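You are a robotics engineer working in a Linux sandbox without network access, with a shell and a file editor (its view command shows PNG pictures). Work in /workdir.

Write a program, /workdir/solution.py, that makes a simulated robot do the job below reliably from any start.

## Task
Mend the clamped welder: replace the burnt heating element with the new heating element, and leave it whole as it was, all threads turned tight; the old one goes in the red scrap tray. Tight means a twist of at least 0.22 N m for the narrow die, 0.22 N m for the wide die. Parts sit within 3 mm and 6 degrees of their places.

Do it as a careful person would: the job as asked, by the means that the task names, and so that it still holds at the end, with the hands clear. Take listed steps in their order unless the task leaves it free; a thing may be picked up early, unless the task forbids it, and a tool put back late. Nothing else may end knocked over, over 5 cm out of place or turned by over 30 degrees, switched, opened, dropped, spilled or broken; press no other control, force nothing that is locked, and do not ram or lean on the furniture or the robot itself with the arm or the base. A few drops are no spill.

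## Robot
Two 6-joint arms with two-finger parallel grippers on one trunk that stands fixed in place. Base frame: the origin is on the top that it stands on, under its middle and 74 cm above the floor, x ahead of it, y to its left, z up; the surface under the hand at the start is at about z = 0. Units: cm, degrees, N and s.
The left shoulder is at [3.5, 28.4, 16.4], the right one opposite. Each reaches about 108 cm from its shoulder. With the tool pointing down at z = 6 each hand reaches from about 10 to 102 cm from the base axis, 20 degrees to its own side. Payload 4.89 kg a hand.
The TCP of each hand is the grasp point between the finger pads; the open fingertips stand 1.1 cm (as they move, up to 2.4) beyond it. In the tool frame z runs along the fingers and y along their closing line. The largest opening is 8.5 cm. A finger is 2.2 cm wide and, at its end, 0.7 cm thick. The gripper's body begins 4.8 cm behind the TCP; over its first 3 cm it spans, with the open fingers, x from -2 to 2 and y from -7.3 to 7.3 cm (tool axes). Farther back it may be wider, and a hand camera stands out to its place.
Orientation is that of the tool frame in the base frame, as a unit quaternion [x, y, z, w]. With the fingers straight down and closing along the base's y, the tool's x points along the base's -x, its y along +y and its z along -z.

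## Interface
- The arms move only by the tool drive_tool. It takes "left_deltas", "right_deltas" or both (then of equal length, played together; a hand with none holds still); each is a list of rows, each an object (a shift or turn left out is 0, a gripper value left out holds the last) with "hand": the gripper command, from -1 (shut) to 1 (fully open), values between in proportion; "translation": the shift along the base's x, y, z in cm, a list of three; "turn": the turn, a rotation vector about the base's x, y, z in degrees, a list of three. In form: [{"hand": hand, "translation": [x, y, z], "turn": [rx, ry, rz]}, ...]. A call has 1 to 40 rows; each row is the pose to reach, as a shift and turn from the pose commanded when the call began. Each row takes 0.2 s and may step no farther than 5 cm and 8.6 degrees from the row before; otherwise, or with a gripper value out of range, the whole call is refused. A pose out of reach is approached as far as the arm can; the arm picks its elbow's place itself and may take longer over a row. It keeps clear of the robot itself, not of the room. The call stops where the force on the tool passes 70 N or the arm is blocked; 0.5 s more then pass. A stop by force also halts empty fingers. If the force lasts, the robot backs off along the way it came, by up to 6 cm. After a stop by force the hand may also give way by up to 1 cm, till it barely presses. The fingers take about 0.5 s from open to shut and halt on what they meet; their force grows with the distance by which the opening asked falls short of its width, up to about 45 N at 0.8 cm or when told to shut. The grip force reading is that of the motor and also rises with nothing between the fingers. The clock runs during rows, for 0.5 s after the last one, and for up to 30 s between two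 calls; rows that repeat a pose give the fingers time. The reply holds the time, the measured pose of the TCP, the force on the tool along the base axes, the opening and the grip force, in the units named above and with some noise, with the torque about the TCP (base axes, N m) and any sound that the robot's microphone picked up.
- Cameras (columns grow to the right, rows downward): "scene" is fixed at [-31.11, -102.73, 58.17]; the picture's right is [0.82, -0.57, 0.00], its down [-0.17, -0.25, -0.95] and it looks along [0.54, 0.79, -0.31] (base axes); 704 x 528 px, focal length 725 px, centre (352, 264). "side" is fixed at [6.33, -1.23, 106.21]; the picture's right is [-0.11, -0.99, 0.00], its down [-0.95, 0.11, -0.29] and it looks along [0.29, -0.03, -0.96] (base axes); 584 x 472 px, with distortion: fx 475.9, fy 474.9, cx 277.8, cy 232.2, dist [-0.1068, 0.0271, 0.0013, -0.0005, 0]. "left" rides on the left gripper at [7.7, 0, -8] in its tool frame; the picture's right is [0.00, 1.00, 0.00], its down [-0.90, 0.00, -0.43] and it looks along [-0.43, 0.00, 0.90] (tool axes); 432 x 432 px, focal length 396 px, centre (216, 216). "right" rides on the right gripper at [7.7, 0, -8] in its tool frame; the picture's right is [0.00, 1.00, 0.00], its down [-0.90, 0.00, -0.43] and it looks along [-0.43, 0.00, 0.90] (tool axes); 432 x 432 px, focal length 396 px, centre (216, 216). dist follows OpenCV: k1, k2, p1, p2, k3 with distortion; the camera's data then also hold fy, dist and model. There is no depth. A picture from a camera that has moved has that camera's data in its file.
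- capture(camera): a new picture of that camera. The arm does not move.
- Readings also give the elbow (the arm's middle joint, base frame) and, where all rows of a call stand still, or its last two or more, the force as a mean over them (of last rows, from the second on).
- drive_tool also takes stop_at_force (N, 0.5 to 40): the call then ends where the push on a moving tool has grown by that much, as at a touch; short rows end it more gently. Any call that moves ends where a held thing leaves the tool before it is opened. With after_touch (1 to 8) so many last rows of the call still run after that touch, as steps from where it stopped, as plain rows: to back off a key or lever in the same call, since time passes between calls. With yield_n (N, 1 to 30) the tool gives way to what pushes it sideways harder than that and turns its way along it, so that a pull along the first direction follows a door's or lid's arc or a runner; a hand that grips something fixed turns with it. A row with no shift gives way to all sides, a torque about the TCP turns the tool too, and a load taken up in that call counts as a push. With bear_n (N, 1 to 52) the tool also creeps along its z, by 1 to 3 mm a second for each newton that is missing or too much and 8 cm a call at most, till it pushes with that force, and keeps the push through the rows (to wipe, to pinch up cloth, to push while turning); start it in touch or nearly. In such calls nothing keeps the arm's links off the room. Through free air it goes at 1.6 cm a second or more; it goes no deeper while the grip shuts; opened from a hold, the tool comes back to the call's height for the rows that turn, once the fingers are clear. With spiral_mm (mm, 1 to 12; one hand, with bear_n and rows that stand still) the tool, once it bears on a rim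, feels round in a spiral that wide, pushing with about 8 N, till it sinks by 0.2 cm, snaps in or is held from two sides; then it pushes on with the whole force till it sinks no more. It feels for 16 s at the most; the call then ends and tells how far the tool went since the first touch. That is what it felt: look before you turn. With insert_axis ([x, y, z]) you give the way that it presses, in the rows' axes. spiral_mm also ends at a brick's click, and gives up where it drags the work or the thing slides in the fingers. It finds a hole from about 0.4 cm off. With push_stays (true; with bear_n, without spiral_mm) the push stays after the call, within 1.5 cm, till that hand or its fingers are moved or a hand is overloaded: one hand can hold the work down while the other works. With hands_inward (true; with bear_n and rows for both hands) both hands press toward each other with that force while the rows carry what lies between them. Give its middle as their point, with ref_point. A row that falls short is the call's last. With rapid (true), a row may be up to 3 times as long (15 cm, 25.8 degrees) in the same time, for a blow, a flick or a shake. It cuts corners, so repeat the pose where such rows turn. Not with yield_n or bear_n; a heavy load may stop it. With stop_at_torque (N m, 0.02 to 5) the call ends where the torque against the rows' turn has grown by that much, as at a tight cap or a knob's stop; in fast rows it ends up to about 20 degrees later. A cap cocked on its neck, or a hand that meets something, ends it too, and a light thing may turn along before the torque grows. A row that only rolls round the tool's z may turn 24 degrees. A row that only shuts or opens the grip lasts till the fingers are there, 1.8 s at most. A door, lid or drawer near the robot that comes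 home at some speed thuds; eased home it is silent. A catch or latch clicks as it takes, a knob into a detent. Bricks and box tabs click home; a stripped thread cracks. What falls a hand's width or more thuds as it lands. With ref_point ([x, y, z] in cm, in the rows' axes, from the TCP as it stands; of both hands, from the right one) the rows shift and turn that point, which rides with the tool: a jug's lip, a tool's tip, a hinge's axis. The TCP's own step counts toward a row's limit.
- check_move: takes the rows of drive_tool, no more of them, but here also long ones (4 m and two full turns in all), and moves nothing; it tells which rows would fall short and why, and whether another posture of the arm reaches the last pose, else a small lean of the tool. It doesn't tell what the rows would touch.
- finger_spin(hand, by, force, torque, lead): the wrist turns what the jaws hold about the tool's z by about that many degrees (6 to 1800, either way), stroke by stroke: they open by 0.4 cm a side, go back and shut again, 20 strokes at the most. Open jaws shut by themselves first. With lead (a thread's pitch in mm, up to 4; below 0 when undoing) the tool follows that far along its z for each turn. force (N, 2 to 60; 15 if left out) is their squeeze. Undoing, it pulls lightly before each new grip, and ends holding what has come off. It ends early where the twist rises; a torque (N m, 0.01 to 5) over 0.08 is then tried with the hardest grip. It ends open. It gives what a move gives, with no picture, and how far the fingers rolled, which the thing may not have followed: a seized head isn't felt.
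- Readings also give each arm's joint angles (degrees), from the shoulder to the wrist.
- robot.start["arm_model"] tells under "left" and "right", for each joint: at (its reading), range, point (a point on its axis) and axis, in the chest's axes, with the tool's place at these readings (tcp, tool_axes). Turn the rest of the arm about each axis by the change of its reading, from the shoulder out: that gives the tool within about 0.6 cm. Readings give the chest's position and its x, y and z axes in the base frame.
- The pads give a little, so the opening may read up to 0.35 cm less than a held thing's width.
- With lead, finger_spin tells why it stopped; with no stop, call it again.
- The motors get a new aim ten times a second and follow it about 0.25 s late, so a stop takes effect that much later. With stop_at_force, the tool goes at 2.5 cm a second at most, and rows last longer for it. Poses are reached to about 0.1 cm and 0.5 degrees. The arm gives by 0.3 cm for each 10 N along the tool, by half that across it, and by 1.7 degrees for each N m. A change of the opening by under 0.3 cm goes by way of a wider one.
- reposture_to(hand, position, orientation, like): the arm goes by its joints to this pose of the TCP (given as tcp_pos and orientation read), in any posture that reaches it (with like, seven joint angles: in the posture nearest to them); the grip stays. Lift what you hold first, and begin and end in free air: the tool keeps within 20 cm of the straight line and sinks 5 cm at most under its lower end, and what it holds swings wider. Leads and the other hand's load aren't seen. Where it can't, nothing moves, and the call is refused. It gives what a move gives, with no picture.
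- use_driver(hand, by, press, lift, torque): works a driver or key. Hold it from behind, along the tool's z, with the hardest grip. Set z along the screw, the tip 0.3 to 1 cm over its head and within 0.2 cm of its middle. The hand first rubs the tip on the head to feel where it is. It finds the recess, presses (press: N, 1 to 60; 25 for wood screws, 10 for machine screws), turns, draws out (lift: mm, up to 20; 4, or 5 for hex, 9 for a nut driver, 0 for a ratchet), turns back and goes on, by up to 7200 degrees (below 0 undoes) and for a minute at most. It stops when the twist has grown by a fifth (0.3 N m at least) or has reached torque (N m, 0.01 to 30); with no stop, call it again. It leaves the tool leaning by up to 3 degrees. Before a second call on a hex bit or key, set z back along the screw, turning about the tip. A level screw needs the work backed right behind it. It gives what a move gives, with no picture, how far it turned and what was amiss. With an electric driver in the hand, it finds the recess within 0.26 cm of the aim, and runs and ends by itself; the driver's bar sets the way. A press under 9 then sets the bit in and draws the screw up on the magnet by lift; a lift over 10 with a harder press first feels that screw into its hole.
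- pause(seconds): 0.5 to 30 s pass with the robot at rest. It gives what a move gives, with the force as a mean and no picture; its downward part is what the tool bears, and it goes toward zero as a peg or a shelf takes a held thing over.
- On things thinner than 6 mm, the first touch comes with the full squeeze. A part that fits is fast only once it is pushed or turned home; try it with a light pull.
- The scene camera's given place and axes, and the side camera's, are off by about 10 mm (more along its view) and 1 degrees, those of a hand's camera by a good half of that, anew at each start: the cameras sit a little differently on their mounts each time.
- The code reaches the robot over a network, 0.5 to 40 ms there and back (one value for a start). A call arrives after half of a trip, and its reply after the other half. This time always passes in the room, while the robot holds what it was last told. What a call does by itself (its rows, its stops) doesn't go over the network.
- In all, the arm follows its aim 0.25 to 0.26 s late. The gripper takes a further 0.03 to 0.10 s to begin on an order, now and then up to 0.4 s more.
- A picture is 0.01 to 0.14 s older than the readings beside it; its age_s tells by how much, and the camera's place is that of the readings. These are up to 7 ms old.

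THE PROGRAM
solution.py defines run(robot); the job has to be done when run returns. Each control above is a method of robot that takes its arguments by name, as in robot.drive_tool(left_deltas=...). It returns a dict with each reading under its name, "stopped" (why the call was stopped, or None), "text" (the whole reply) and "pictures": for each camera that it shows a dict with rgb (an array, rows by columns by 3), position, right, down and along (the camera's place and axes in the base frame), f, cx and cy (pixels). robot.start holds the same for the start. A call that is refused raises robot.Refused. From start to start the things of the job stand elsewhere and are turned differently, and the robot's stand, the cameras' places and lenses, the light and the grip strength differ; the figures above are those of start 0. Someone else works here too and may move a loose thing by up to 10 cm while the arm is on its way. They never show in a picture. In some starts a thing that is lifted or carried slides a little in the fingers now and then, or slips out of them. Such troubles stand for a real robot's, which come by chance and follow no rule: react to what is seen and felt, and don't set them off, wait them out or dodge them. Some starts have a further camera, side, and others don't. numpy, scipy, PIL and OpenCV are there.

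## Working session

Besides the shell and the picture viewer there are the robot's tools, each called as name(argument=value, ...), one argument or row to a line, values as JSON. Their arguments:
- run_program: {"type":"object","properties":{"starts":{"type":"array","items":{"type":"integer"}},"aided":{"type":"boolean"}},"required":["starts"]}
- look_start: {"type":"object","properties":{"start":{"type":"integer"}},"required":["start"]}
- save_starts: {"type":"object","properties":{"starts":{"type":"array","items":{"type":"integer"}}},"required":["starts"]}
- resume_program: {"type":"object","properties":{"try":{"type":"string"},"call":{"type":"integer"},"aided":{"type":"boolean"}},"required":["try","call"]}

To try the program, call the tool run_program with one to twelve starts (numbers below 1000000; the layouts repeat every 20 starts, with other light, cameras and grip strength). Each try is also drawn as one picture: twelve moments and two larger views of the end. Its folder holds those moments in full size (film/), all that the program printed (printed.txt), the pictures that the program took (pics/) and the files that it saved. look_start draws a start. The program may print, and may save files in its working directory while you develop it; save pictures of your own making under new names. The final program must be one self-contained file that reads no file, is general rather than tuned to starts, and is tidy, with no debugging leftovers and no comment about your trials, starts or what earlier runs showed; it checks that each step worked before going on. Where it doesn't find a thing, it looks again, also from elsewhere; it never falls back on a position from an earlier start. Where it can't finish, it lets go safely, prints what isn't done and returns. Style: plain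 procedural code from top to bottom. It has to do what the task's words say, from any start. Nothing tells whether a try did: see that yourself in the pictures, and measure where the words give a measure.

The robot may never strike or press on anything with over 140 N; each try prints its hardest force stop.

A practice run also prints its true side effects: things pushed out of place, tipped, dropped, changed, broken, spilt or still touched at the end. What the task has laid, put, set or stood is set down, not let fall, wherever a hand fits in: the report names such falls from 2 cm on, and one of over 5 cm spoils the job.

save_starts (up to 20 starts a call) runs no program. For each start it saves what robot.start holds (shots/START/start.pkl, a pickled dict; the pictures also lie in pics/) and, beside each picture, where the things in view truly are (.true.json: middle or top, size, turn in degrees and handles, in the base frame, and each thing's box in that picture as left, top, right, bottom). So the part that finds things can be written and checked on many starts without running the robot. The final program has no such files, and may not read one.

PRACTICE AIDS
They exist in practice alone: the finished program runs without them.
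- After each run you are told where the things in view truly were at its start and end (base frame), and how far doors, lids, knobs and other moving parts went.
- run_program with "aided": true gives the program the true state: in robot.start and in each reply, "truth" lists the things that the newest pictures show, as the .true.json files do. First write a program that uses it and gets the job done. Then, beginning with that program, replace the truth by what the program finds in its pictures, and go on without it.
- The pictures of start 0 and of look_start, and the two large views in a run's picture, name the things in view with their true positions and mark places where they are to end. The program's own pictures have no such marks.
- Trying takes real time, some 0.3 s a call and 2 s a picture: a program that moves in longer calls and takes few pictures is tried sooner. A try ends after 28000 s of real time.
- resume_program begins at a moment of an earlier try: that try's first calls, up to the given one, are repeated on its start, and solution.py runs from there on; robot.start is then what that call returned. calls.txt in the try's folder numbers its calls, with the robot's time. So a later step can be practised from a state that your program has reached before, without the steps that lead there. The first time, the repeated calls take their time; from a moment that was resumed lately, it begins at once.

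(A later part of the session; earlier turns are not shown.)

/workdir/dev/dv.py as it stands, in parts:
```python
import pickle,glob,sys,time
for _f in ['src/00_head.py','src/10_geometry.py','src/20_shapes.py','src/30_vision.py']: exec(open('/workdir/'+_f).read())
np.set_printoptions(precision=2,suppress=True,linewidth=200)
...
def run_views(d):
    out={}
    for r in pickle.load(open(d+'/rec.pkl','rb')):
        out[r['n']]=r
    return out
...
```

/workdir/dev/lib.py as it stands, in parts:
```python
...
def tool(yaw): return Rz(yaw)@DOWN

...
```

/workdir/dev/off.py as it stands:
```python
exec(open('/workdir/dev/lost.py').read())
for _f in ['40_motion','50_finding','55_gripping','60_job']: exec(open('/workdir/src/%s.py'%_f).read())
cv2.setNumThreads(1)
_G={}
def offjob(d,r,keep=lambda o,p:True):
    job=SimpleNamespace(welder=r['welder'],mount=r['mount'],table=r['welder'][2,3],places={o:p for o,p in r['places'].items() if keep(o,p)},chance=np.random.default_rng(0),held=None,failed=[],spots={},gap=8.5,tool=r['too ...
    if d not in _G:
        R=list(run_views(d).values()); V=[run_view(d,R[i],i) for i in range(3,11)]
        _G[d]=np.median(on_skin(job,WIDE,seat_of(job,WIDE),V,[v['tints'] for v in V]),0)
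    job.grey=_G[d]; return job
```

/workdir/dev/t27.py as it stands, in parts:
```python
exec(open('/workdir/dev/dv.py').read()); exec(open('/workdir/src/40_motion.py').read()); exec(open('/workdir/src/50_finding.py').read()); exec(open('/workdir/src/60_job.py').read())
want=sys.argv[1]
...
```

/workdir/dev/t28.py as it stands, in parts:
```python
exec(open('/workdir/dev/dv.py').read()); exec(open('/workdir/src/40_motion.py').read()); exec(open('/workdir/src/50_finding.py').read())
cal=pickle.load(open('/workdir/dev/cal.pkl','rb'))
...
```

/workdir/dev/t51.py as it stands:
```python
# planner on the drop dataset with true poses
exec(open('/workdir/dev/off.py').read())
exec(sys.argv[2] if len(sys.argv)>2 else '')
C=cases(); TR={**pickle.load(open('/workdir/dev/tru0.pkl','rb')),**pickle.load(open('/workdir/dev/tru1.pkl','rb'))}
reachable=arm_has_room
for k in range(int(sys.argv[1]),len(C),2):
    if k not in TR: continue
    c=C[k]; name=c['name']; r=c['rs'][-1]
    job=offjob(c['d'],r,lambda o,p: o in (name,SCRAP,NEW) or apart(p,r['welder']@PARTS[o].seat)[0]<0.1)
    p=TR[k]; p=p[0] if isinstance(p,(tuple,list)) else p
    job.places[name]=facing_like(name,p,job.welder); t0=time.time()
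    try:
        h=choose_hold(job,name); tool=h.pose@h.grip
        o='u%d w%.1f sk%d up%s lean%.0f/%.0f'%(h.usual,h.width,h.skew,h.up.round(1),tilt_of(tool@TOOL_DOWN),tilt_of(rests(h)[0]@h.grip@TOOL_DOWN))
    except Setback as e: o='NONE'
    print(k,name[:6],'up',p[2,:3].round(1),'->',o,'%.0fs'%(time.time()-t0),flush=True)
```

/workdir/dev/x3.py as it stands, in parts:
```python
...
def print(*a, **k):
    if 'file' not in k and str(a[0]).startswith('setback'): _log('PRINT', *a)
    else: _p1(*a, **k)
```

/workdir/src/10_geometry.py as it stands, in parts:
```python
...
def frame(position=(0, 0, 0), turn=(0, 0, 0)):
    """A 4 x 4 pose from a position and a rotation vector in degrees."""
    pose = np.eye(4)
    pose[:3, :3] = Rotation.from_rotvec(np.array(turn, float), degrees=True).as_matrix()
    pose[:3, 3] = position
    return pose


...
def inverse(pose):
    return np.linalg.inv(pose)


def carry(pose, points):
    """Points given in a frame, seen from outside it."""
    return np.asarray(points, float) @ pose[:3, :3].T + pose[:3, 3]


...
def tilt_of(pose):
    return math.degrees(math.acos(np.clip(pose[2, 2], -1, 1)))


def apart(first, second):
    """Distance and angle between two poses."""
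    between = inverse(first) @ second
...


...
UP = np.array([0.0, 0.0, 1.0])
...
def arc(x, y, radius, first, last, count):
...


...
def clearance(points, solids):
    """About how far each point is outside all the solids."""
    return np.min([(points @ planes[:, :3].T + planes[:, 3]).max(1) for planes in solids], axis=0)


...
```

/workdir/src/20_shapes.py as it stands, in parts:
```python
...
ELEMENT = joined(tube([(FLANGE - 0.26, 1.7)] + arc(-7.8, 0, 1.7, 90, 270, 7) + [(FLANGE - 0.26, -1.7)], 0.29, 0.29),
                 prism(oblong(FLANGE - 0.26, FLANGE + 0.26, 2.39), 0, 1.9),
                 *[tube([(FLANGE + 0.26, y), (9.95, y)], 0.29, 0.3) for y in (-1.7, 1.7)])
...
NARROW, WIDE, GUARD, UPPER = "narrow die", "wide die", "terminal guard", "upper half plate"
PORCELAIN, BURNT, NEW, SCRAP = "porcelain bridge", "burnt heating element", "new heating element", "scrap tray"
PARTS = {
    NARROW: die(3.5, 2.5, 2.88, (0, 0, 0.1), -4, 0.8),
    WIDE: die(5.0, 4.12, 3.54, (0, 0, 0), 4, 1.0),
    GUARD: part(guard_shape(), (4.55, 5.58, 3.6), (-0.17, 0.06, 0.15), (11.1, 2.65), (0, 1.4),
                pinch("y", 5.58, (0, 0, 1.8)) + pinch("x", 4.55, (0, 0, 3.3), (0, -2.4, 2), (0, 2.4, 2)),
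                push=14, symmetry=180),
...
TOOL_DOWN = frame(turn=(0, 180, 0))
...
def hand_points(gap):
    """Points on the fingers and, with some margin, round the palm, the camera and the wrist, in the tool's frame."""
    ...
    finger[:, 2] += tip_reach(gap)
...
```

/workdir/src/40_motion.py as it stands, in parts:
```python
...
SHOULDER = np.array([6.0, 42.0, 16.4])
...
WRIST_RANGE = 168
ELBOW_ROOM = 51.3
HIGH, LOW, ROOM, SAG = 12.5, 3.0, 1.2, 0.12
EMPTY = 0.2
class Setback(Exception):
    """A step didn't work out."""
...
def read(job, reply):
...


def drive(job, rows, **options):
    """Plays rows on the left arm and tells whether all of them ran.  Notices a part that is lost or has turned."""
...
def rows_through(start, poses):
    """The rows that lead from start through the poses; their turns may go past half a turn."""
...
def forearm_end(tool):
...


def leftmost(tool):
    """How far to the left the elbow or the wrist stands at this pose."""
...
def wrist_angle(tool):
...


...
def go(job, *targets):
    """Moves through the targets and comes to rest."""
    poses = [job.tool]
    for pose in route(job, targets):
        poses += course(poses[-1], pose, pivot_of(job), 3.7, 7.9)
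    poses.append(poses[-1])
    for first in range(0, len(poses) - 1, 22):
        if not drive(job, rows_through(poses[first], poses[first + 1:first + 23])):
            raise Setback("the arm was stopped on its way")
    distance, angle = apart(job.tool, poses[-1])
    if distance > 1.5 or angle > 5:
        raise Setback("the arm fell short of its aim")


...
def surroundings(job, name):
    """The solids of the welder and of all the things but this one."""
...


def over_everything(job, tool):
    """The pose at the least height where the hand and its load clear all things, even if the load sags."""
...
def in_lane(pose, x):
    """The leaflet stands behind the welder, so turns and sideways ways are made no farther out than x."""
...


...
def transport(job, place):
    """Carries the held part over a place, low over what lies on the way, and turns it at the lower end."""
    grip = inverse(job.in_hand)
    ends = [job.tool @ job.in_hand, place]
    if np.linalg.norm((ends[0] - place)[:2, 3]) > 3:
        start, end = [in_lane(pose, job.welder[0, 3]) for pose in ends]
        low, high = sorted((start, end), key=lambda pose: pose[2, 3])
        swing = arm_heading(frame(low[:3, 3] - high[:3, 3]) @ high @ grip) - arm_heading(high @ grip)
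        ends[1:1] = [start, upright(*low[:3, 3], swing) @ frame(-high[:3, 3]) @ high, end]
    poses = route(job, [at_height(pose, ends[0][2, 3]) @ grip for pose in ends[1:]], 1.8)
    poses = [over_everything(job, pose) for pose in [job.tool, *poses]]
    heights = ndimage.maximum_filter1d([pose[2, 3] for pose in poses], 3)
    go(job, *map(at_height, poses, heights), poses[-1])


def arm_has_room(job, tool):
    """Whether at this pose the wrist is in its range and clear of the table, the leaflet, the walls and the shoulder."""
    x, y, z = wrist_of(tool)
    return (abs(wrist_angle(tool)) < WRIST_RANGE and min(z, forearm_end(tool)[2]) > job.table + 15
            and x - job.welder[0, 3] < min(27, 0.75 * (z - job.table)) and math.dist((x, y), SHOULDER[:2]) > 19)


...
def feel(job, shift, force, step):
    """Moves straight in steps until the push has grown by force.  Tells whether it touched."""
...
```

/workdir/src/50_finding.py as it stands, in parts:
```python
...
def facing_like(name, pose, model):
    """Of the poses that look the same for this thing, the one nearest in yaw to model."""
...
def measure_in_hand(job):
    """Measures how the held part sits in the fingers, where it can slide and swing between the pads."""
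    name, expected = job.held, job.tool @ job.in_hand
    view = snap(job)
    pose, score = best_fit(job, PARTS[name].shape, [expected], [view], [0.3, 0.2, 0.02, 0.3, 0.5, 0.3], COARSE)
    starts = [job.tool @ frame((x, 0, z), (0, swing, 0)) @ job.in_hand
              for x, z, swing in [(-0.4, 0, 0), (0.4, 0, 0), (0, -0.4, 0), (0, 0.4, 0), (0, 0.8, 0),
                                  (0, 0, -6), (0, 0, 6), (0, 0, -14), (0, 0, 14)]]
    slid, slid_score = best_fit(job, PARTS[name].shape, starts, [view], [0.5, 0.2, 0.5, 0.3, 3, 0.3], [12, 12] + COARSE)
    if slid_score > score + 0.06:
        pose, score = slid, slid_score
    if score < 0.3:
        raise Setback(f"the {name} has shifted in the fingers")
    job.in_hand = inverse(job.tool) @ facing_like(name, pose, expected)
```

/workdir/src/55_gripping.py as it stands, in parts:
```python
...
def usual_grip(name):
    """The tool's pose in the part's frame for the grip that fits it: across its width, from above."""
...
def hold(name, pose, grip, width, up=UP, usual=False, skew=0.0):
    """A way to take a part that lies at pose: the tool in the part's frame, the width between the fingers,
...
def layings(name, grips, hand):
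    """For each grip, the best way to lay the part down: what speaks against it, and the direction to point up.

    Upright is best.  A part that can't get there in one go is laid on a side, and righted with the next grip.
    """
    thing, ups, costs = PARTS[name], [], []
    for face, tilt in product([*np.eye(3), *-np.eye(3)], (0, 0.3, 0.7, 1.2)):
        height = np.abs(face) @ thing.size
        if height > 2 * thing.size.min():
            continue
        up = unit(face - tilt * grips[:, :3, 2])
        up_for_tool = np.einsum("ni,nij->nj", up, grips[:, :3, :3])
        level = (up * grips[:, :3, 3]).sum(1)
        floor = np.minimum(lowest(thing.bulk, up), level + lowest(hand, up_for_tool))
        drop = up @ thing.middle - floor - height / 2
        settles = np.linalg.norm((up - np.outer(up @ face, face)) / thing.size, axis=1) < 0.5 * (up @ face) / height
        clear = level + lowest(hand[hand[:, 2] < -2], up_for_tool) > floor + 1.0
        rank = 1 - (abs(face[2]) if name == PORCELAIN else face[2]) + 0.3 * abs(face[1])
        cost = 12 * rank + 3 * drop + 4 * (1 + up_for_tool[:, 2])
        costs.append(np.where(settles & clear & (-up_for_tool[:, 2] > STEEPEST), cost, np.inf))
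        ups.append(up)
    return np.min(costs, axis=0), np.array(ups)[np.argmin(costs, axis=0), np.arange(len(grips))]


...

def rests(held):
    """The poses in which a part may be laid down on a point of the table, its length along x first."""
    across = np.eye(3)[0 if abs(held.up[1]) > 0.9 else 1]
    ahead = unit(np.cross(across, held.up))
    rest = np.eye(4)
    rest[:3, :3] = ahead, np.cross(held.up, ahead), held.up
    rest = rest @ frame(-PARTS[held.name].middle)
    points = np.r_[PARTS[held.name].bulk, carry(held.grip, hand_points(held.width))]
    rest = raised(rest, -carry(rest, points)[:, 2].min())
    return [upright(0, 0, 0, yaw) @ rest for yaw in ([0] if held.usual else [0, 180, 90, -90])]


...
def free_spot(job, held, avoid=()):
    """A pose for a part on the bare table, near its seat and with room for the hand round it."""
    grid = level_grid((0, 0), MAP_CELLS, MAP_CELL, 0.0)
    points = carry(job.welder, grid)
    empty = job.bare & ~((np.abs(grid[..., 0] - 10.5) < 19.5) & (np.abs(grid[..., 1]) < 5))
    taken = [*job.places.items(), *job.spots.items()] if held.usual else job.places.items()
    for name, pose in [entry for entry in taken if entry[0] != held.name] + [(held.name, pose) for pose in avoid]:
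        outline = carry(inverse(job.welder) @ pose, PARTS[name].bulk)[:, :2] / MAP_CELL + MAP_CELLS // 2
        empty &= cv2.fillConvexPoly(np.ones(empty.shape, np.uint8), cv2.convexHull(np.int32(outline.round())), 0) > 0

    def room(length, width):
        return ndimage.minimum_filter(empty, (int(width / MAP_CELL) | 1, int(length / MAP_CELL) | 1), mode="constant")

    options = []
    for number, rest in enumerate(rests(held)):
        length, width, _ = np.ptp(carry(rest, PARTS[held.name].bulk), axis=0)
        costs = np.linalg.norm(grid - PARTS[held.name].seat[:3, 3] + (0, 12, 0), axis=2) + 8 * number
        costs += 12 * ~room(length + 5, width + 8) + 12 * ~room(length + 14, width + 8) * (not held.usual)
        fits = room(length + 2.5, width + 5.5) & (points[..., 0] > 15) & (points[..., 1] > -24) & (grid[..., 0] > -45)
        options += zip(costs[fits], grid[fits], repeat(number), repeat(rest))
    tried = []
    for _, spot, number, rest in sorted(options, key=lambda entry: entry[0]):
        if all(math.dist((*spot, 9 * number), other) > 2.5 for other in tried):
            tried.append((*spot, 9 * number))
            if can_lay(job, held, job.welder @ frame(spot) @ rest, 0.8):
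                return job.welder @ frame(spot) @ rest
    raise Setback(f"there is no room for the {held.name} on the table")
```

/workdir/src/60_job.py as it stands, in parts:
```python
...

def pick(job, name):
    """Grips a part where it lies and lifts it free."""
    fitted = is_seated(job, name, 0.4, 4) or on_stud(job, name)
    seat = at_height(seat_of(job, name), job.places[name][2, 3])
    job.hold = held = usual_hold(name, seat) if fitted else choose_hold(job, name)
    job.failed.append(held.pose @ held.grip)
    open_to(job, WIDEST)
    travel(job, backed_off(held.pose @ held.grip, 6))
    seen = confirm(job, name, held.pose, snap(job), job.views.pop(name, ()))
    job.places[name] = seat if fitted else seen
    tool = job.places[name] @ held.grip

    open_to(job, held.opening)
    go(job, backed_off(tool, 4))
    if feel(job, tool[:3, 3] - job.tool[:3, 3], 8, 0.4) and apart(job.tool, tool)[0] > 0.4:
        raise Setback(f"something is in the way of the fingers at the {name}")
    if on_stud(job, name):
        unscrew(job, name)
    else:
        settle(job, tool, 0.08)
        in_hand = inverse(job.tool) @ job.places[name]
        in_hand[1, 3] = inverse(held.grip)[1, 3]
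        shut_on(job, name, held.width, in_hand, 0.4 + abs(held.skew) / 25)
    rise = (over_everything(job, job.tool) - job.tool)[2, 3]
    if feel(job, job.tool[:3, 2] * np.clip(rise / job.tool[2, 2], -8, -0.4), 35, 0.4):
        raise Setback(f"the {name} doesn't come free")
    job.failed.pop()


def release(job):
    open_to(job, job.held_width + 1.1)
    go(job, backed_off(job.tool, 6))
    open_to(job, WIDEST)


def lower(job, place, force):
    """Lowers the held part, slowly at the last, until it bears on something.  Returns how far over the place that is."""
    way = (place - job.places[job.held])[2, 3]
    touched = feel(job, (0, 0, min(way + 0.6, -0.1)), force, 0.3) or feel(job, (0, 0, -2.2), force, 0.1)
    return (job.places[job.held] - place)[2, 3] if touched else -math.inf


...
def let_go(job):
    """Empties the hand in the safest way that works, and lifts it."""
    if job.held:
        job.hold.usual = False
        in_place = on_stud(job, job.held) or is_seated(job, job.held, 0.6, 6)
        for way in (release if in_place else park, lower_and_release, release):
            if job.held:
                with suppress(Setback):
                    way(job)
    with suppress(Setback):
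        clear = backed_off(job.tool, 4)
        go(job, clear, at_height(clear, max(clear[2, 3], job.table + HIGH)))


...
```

```bash
cd /workdir; python3 - <<'E'
def sub(path, old, new, count=1):
    s=open(path).read(); assert s.count(old)>=1, (path, old); open(path,'w').write(s.replace(old,new,count))
p='src/40_motion.py'
sub(p,'''        if not drive(job, rows_through(poses[first], poses[first + 1:first + 23])):
            raise Setback("the arm was stopped on its way")
    distance, angle = apart(job.tool, poses[-1])
    if distance > 1.5 or angle > 5:
        raise Setback("the arm fell short of its aim")
''','''        leg = poses[first + 1:first + 23]
        if not drive(job, rows_through(poses[first], leg)):
            raise Setback("the arm was stopped on its way")
        distance, angle = apart(job.tool, leg[-1])
        if distance > 1.5 or angle > 5:
            raise Setback("the arm fell short of its aim")
''')
sub(p,"start, end = [in_lane(pose, job.welder[0, 3]) for pose in ends]","start, end = [in_lane(pose, max(job.welder[0, 3], SHOULDER[0] + SHOULDER_ROOM)) for pose in ends]")
sub(p,"ELBOW_ROOM = 51.3\n","ELBOW_ROOM, SHOULDER_ROOM = 51.3, 26.5\n")
sub(p,'''    return (abs(wrist_angle(tool)) < WRIST_RANGE and min(z, forearm_end(tool)[2]) > job.table + 15
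            and x - job.welder[0, 3] < min(27, 0.75 * (z - job.table)) and math.dist((x, y), SHOULDER[:2]) > 19)
''','''    return (math.dist((x, y), SHOULDER[:2]) > (19 if z > job.table + 35 else SHOULDER_ROOM - 3)
            and abs(wrist_angle(tool)) < WRIST_RANGE and min(z, forearm_end(tool)[2]) > job.table + 15
            and x < job.welder[0, 3] + min(27, 0.75 * (z - job.table)) and leftmost(tool) < job.welder[1, 3] + ELBOW_ROOM)
''')
p='src/50_finding.py'
sub(p,'''    starts = [job.tool @ frame((x, 0, z), (0, swing, 0)) @ job.in_hand
              for x, z, swing in [(-0.4, 0, 0), (0.4, 0, 0), (0, -0.4, 0), (0, 0.4, 0), (0, 0.8, 0),
                                  (0, 0, -6), (0, 0, 6), (0, 0, -14), (0, 0, 14)]]
''','''    changes = [frame((x, 0, z)) for x, z in [(-0.4, 0), (0.4, 0), (0, -0.4), (0, 0.4), (0, 0.8)]]
    changes += [frame(1.5 * UP, (0, swing, 0)) @ frame(-1.5 * UP) for swing in (-42, -28, -15, -6, 6, 15, 28, 42)]
    starts = [job.tool @ change @ job.in_hand for change in changes]
''')
sub(p,'''    if score < 0.3:
        raise Setback(f"the {name} has shifted in the fingers")
    job.in_hand = inverse(job.tool) @ facing_like(name, pose, expected)''','''    seen = score > (0.46 if PARTS[name].shape is ELEMENT else 0.35)
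    if seen:
        job.places[name] = facing_like(name, pose, expected)
        job.in_hand = inverse(job.tool) @ job.places[name]
    if not seen or tilt_of(job.in_hand @ TOOL_DOWN) > 12:
        raise Setback(f"the {name} has shifted in the fingers")''')
p='src/55_gripping.py'
sub(p,'''def rests(held):''','''def way_out(job):
    """The shortest slide after which a held part and the hand can rise without catching under something."""
    solids = surroundings(job, job.held)
    points = np.r_[carry(job.places[job.held], PARTS[job.held].shape["edges"][:, 0]), carry(job.tool, hand_points(job.gap))]

    def cost(slide):
        shifts = np.r_[np.linspace(0, slide, 5)[1:], slide + np.outer(np.arange(0.5, 4, 0.5), UP)]
        return 0.03 * np.linalg.norm(slide) - min(0.3, *[clearance(points + shift, solids).min() for shift in shifts])

    return min([0.5 * UP] + [(x, y, 0.5) for radius in (1.5, 3, 4.5) for x, y in arc(0, 0, radius, 0, 330, 12)], key=cost)


def rests(held):''')
sub(p,'''        costs += 12 * ~room(length + 5''','''        costs += 1.5 * np.maximum(36 - np.hypot(points[..., 0] - SHOULDER[0], np.abs(points[..., 1]) - SHOULDER[1]), 0)
        costs += 12 * ~room(length + 5''')
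p='src/60_job.py'
sub(p,'''    rise = (over_everything(job, job.tool) - job.tool)[2, 3]
    if feel(job, job.tool[:3, 2] * np.clip(rise / job.tool[2, 2], -8, -0.4), 35, 0.4):
        raise Setback(f"the {name} doesn't come free")
''','''    caught = not fitted and feel(job, way_out(job), 20, 0.4)
    if caught or feel(job, UP * max((over_everything(job, job.tool) - job.tool)[2, 3], 0.2), 35, 0.4):
        raise Setback(f"the {name} doesn't come free")
''')
sub(p,'''        job.hold.usual = False
''','''        job.hold.usual, job.hold.grip = False, inverse(job.in_hand)
''')
E
cat > /tmp/m.py <<'E'
exec(open('/workdir/dev/off.py').read())
reachable=arm_has_room
d='/workdir/runs/024_start94'; R=run_views(d); r=R[284]; job=offjob(d,r); job.held=NEW; job.gap=4.8
job.tool=job.places[NEW]@usual_grip(NEW); t0=time.time(); print(way_out(job),time.time()-t0)
for n in (UPPER,GUARD,WIDE,PORCELAIN):
    job.held=n; job.gap=PARTS[n].size[1]; job.tool=job.places[n]@usual_grip(n); print(n,way_out(job))
E
python3 /tmp/m.py; dev/p2.sh dev/t51.py | grep -v "burnt\|narrow\|wide"
```

```text
(2.755455298081545e-16, 4.5, 0.5) 5.749114036560059
upper half plate [0.  0.  0.5]
terminal guard [0.  0.  0.5]
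wide die [0.  0.  0.5]
porcelain bridge [0.  0.  0.5]
4 porcel up [-1.  0.  0.] -> u0 w4.4 sk-12 up[ 0.2  0.1 -1. ] lean33/48 3s
10 porcel up [-1.   0.   0.1] -> u0 w4.4 sk0 up[ 0.5 -0.  -0.9] lean38/25 1s
22 porcel up [ 1. -0.  0.] -> u0 w4.4 sk0 up[-0.5 -0.  -0.9] lean20/42 0s
28 porcel up [ 0.6  0.1 -0.8] -> u0 w4.4 sk0 up[-0. -0. -1.] lean21/15 0s
34 porcel up [0. 1. 0.] -> u0 w1.4 sk0 up[-0.  -0.2 -1. ] lean32/47 0s
40 porcel up [-1.  0.  0.] -> u0 w4.4 sk0 up[-0.4 -0.  -0.9] lean26/39 1s
46 porcel up [0.1 0.  1. ] -> NONE 20s
52 porcel up [ 0.1 -0.   1. ] -> u1 w4.4 sk0 up[0. 0. 1.] lean5/0 0s
58 porcel up [1. 0. 0.] -> u0 w4.4 sk0 up[-0.4 -0.  -0.9] lean31/36 1s
64 porcel up [-0.8 -0.  -0.7] -> u0 w4.4 sk0 up[-0.5 -0.  -0.9] lean1/23 2s
2 termin up [ 0.9  0.  -0.3] -> u0 w5.6 sk0 up[-0.2  0.   1. ] lean39/56 0s
8 termin up [-0.  0. -1.] -> u0 w5.6 sk0 up[1. 0. 0.] lean50/40 0s
14 termin up [ 0. -0. -1.] -> u0 w5.6 sk0 up[-1. -0. -0.] lean35/55 0s
20 termin up [ 0.  0. -1.] -> u0 w5.6 sk-12 up[-1.  0. -0.] lean37/56 2s
26 termin up [-0.  0.  1.] -> u0 w4.5 sk0 up[0. 0. 1.] lean1/0 0s
32 termin up [-1. -0. -0.] -> u0 w5.6 sk0 up[0. 0. 1.] lean40/50 0s
38 termin up [ 0. -0. -1.] -> u0 w5.6 sk0 up[-1. -0. -0.] lean35/55 0s
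44 termin up [-1. -0. -0.] -> u0 w5.6 sk0 up[0. 0. 1.] lean40/50 0s
50 termin up [ 1.  0. -0.] -> u0 w5.6 sk0 up[0. 0. 1.] lean41/50 0s
56 termin up [-0.  0. -1.] -> u0 w5.6 sk0 up[-1. -0. -0.] lean40/50 0s
62 termin up [1. 0. 0.] -> u0 w5.6 sk0 up[0. 0. 1.] lean40/50 0s
3 upper  up [0.3 0.2 0.9] -> u1 w5.6 sk0 up[0. 0. 1.] lean22/0 0s
9 upper  up [0.  0.8 0.6] -> NONE 47s
21 upper  up [0. 0. 1.] -> u1 w5.6 sk0 up[0. 0. 1.] lean1/0 0s
27 upper  up [ 0.  0. -1.] -> u0 w5.6 sk0 up[-0. -0. -1.] lean0/0 0s
33 upper  up [ 0.2 -0.4  0.9] -> u0 w5.6 sk-24 up[ 0.  -0.1  1. ] lean1/20 25s
39 upper  up [0.  0.2 1. ] -> NONE 18s
45 upper  up [-0.1  0.9 -0.5] -> u0 w1.2 sk0 up[0.  0.8 0.6] lean31/40 0s
51 upper  up [-0.   0.2  1. ] -> NONE 16s
57 upper  up [-0.   0.6 -0.8] -> u0 w1.2 sk0 up[0.  0.6 0.8] lean52/55 0s
63 upper  up [0.3 0.2 0.9] -> u1 w5.6 sk0 up[0. 0. 1.] lean21/0 0s
```

```bash
cd /workdir; python3 - <<'E'
def sub(path, old, new, count=1):
    s=open(path).read(); assert s.count(old)>=1, (path, old); open(path,'w').write(s.replace(old,new,count))
sub('src/10_geometry.py','''    """About how far each point is outside all the solids."""
    return np.min([(points @ planes[:, :3].T + planes[:, 3]).max(1) for planes in solids], axis=0)
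''','''    """About how far each point is outside all the solids, up to 5 cm."""
    middle, half = (points.max(0) + points.min(0)) / 2, np.ptp(points, axis=0) / 2
    least = np.full(len(points), 5.0)
    for planes in solids:
        if (planes[:, :3] @ middle + planes[:, 3] - np.abs(planes[:, :3]) @ half).max() < 5:
            least = np.minimum(least, (planes[:, :3] @ points.T + planes[:, 3:]).max(0))
    return least
''')
p='src/55_gripping.py'
sub(p,'PARTS[job.held].shape["edges"][:, 0]), carry(job.tool','PARTS[job.held].shape["edges"][::5, 0]), carry(job.tool')
sub(p,"np.where(settles & clear & (-up","np.where(settles & clear & (drop < 2.8) & (-up")
sub(p,"for radius in (1.5, 3, 4.5)","for radius in (1, 2, 3, 4, 5)")
p='src/60_job.py'
sub(p,'''    caught = not fitted and feel(job, way_out(job), 20, 0.4)
    if caught or feel(job, UP * max((over_everything(job, job.tool) - job.tool)[2, 3], 0.2), 35, 0.4):
        raise''','''    start = job.tool
    caught = not fitted and feel(job, way_out(job), 20, 0.4)
    if caught or feel(job, UP * max((over_everything(job, job.tool) - job.tool)[2, 3], 0.2), 35, 0.4):
        feel(job, (start - job.tool)[:3, 3] - 0.1 * UP, 35, 0.4)
        release(job)
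        raise''')
s=open(p).read()
a=s.index('def release('); b=s.index('def lower(job')
rel=s[a:b]; s=s[:a]+s[b:]; s=s.replace('def pick(job',rel+'def pick(job'); open(p,'w').write(s)
E
python3 /tmp/m.py; dev/p2.sh dev/t51.py | grep "NONE\|upper"; dev/build.sh
```

```text
(3.061616997868383e-16, 5.0, 0.5) 0.5366494655609131
upper half plate [0.  0.  0.5]
terminal guard [0.  0.  0.5]
wide die [0.  0.  0.5]
porcelain bridge [0.  0.  0.5]
46 porcel up [0.1 0.  1. ] -> NONE 8s
3 upper  up [0.3 0.2 0.9] -> u1 w5.6 sk0 up[0. 0. 1.] lean22/0 0s
9 upper  up [0.  0.8 0.6] -> NONE 11s
21 upper  up [0. 0. 1.] -> u1 w5.6 sk0 up[0. 0. 1.] lean1/0 0s
27 upper  up [ 0.  0. -1.] -> u0 w5.6 sk0 up[-0. -0. -1.] lean0/0 0s
33 upper  up [ 0.2 -0.4  0.9] -> u0 w5.6 sk-24 up[ 0.  -0.1  1. ] lean1/20 9s
39 upper  up [0.  0.2 1. ] -> NONE 6s
45 upper  up [-0.1  0.9 -0.5] -> u0 w1.2 sk0 up[0.  0.8 0.6] lean31/40 0s
51 upper  up [-0.   0.2  1. ] -> NONE 6s
57 upper  up [-0.   0.6 -0.8] -> u0 w1.2 sk0 up[0.  0.6 0.8] lean52/55 0s
63 upper  up [0.3 0.2 0.9] -> u1 w5.6 sk0 up[0. 0. 1.] lean21/0 0s
1586 solution.py
```

```bash
cd /workdir && ls && wc -l src/* && cat dev/build.sh && cat dev/footer.py && cat dev/ev.sh
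```

```text
__pycache__
dev
pics
runs
shots
solution.py
src
start0
    7 src/00_head.py
  216 src/10_geometry.py
  119 src/20_shapes.py
  242 src/30_vision.py
  251 src/40_motion.py
  226 src/50_finding.py
  191 src/55_gripping.py
  274 src/60_job.py
 1526 total
#!/bin/bash
# dev/build.sh [final | extra.py]
cd /workdir; cat src/*.py > solution.py
if [ "$1" != final ]; then cat dev/footer.py $1 >> solution.py; fi
python3 -m py_compile solution.py && wc -l solution.py


# ---- development logging
import pickle as _pk, time as _time, traceback as _tb
_L = open('log.txt', 'w'); _REC = []; _S = dict(n=0, truth={}, clock=0)
np.set_printoptions(precision=2, suppress=True, linewidth=220)
def _log(*a): print('%4d %6.1f' % (_S['n'], _S['clock']), *a, file=_L, flush=True)
_print = print
def print(*a, **k):
    if 'file' in k: return _print(*a, **k)
    _log('PRINT', *a)
    if 'tight at' not in str(a[0]): _print(*a)
def _ps(p): return '%s y%.1f t%.1f' % (p[:3, 3], yaw_of(p), tilt_of(p))
def _tr(name):
    t = _S['truth'].get('red scrap tray' if name == SCRAP else name)
    return t and 'T %s y%s t%s z%s' % (t['centre'], t['yaw'], t['tilt'], t['foot_top_z'])
class _Proxy:
    def __init__(s, r): s.r = r; s.start = r.start; s.Refused = r.Refused
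    def __getattr__(s, k):
        def f(**a):
            _S['n'] += 1
            r = getattr(s.r, k)(**a); _S['clock'] = r.get('clock', _S['clock'])
            if k == 'capture': _S['truth'] = {t['name']: t for t in r.get('truth') or [] if 'centre' in t}
            if k == 'check_move': _log('check', r['text'][:160].replace('\n', ' '))
            if k == 'drive_tool':
                rows = a.get('left_deltas') or [{}]; h = [l for l in r['text'].split('\n') if l.startswith('heard')]
                _log('  .', len(rows), {q: np.round(v, 2).tolist() for q, v in rows[-1].items()}, {q: v for q, v in a.items() if 'deltas' not in q}, r['left_tcp_pos'], 'F', r['left_ft_force'], 'T', r['left_wrist_torque'], 'g', r['left_finger_gap'], r['left_finger_force'], 'j', r['left_joint angles'][-1], (r['stopped'] or '')[:90], *h)
            return r
        return f
def _wrap(name, after):
    g = globals()[name]
    def f(*a, **k):
        try: out = g(*a, **k)
        except Setback as e: _log(name, 'RAISED', e); raise
        after(out, *a, **k); return out
    globals()[name] = f
def _snap(v, job):
    v['n'] = _S['n']; import inspect
    _REC.append(dict(n=_S['n'], tool=job.tool, gap=job.gap, held=job.held, in_hand=job.in_hand, truth=_S['truth'], mount=job.mount, welder=job.welder, places=dict(job.places), stack=[f.function for f in inspect.stack(0)[2:12] if f.function != 'f']))
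    _pk.dump(_REC, open('rec.pkl', 'wb'))
_wrap('snap', _snap)
_wrap('best_fit', lambda o, job, sh, st, vs, *a: len(vs) != 4 and _log('    fit', len(st), [v['n'] for v in vs], _ps(o[0]), '%.2f' % o[1]))
_wrap('find_welder', lambda o, job: _log('WELDER', _ps(job.welder), job.mount[:3, 3], turn_of(job.mount), _tr(UPPER)))
_wrap('confirm', lambda o, job, name, pose, *a: _log('CONFIRM', name, _ps(o), 'd', (inverse(pose) @ o)[:3, 3], _tr(name)))
_wrap('locate', lambda o, job, name: _log('LOCATE', name, _ps(job.places[name]), _tr(name)))
_wrap('recognise', lambda o, job, name, vs, *a: _log('RECOG', name, [v['n'] for v in vs], _ps(o.pose), '%.2f %.0f' % (o.score, o.evidence)))
_wrap('spot', lambda o, job, name, *a: _log('SEEN', name, _ps(o.pose), '%.2f %.0f' % (o.score, o.evidence)))
def _inh(o, job):
    d = usual_grip(job.held) @ job.in_hand
    _log('INHAND', job.held, d[:3, 3], turn_of(d), _ps(job.tool @ job.in_hand), _tr(job.held))
_wrap('measure_in_hand', _inh)
_wrap('free_spot', lambda o, job, h, *a: _log('SPOT', h.name, _ps(o), 'tool', _ps(o @ h.grip @ TOOL_DOWN)))
_wrap('choose_hold', lambda o, job, name: _log('GRIP', name, o.usual, 'w', o.width, 'skew', o.skew, 'up', o.up, 'tool', _ps(o.pose @ o.grip @ TOOL_DOWN)))
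_wrap('feel', lambda o, job, *a: job.held and _log('FEEL', job.held, o, _ps(job.places[job.held]), 'seat', (inverse(seat_of(job, job.held)) @ job.places[job.held])[:3, 3]))
_wrap('move_part', lambda o, job, name, put, *a: _log('DONE', name, put.__name__))
_run = run
def run(robot):
    try: _run(_Proxy(robot))
    except Exception: _log(_tb.format_exc()); _print('CRASH', _tb.format_exc()[-300:])
    _print('t=%.0f' % _S['clock'])
#!/bin/bash
# dev/ev.sh rundir : key events
grep -v "  \. \|    fit\| check \|FEEL\|INHAND\|SEEN" $1/log.txt | awk -v a=${2:-0} -v b=${3:-99999} '($1>=a && $1<=b)' | grep -v "CONFIRM.*d \[ *-\?0\.[01].* -\?0\.[01].* -\?0\.[01]" | sed 's/  */ /g; s/heating element//' | cut -c1-${4:-190}
```

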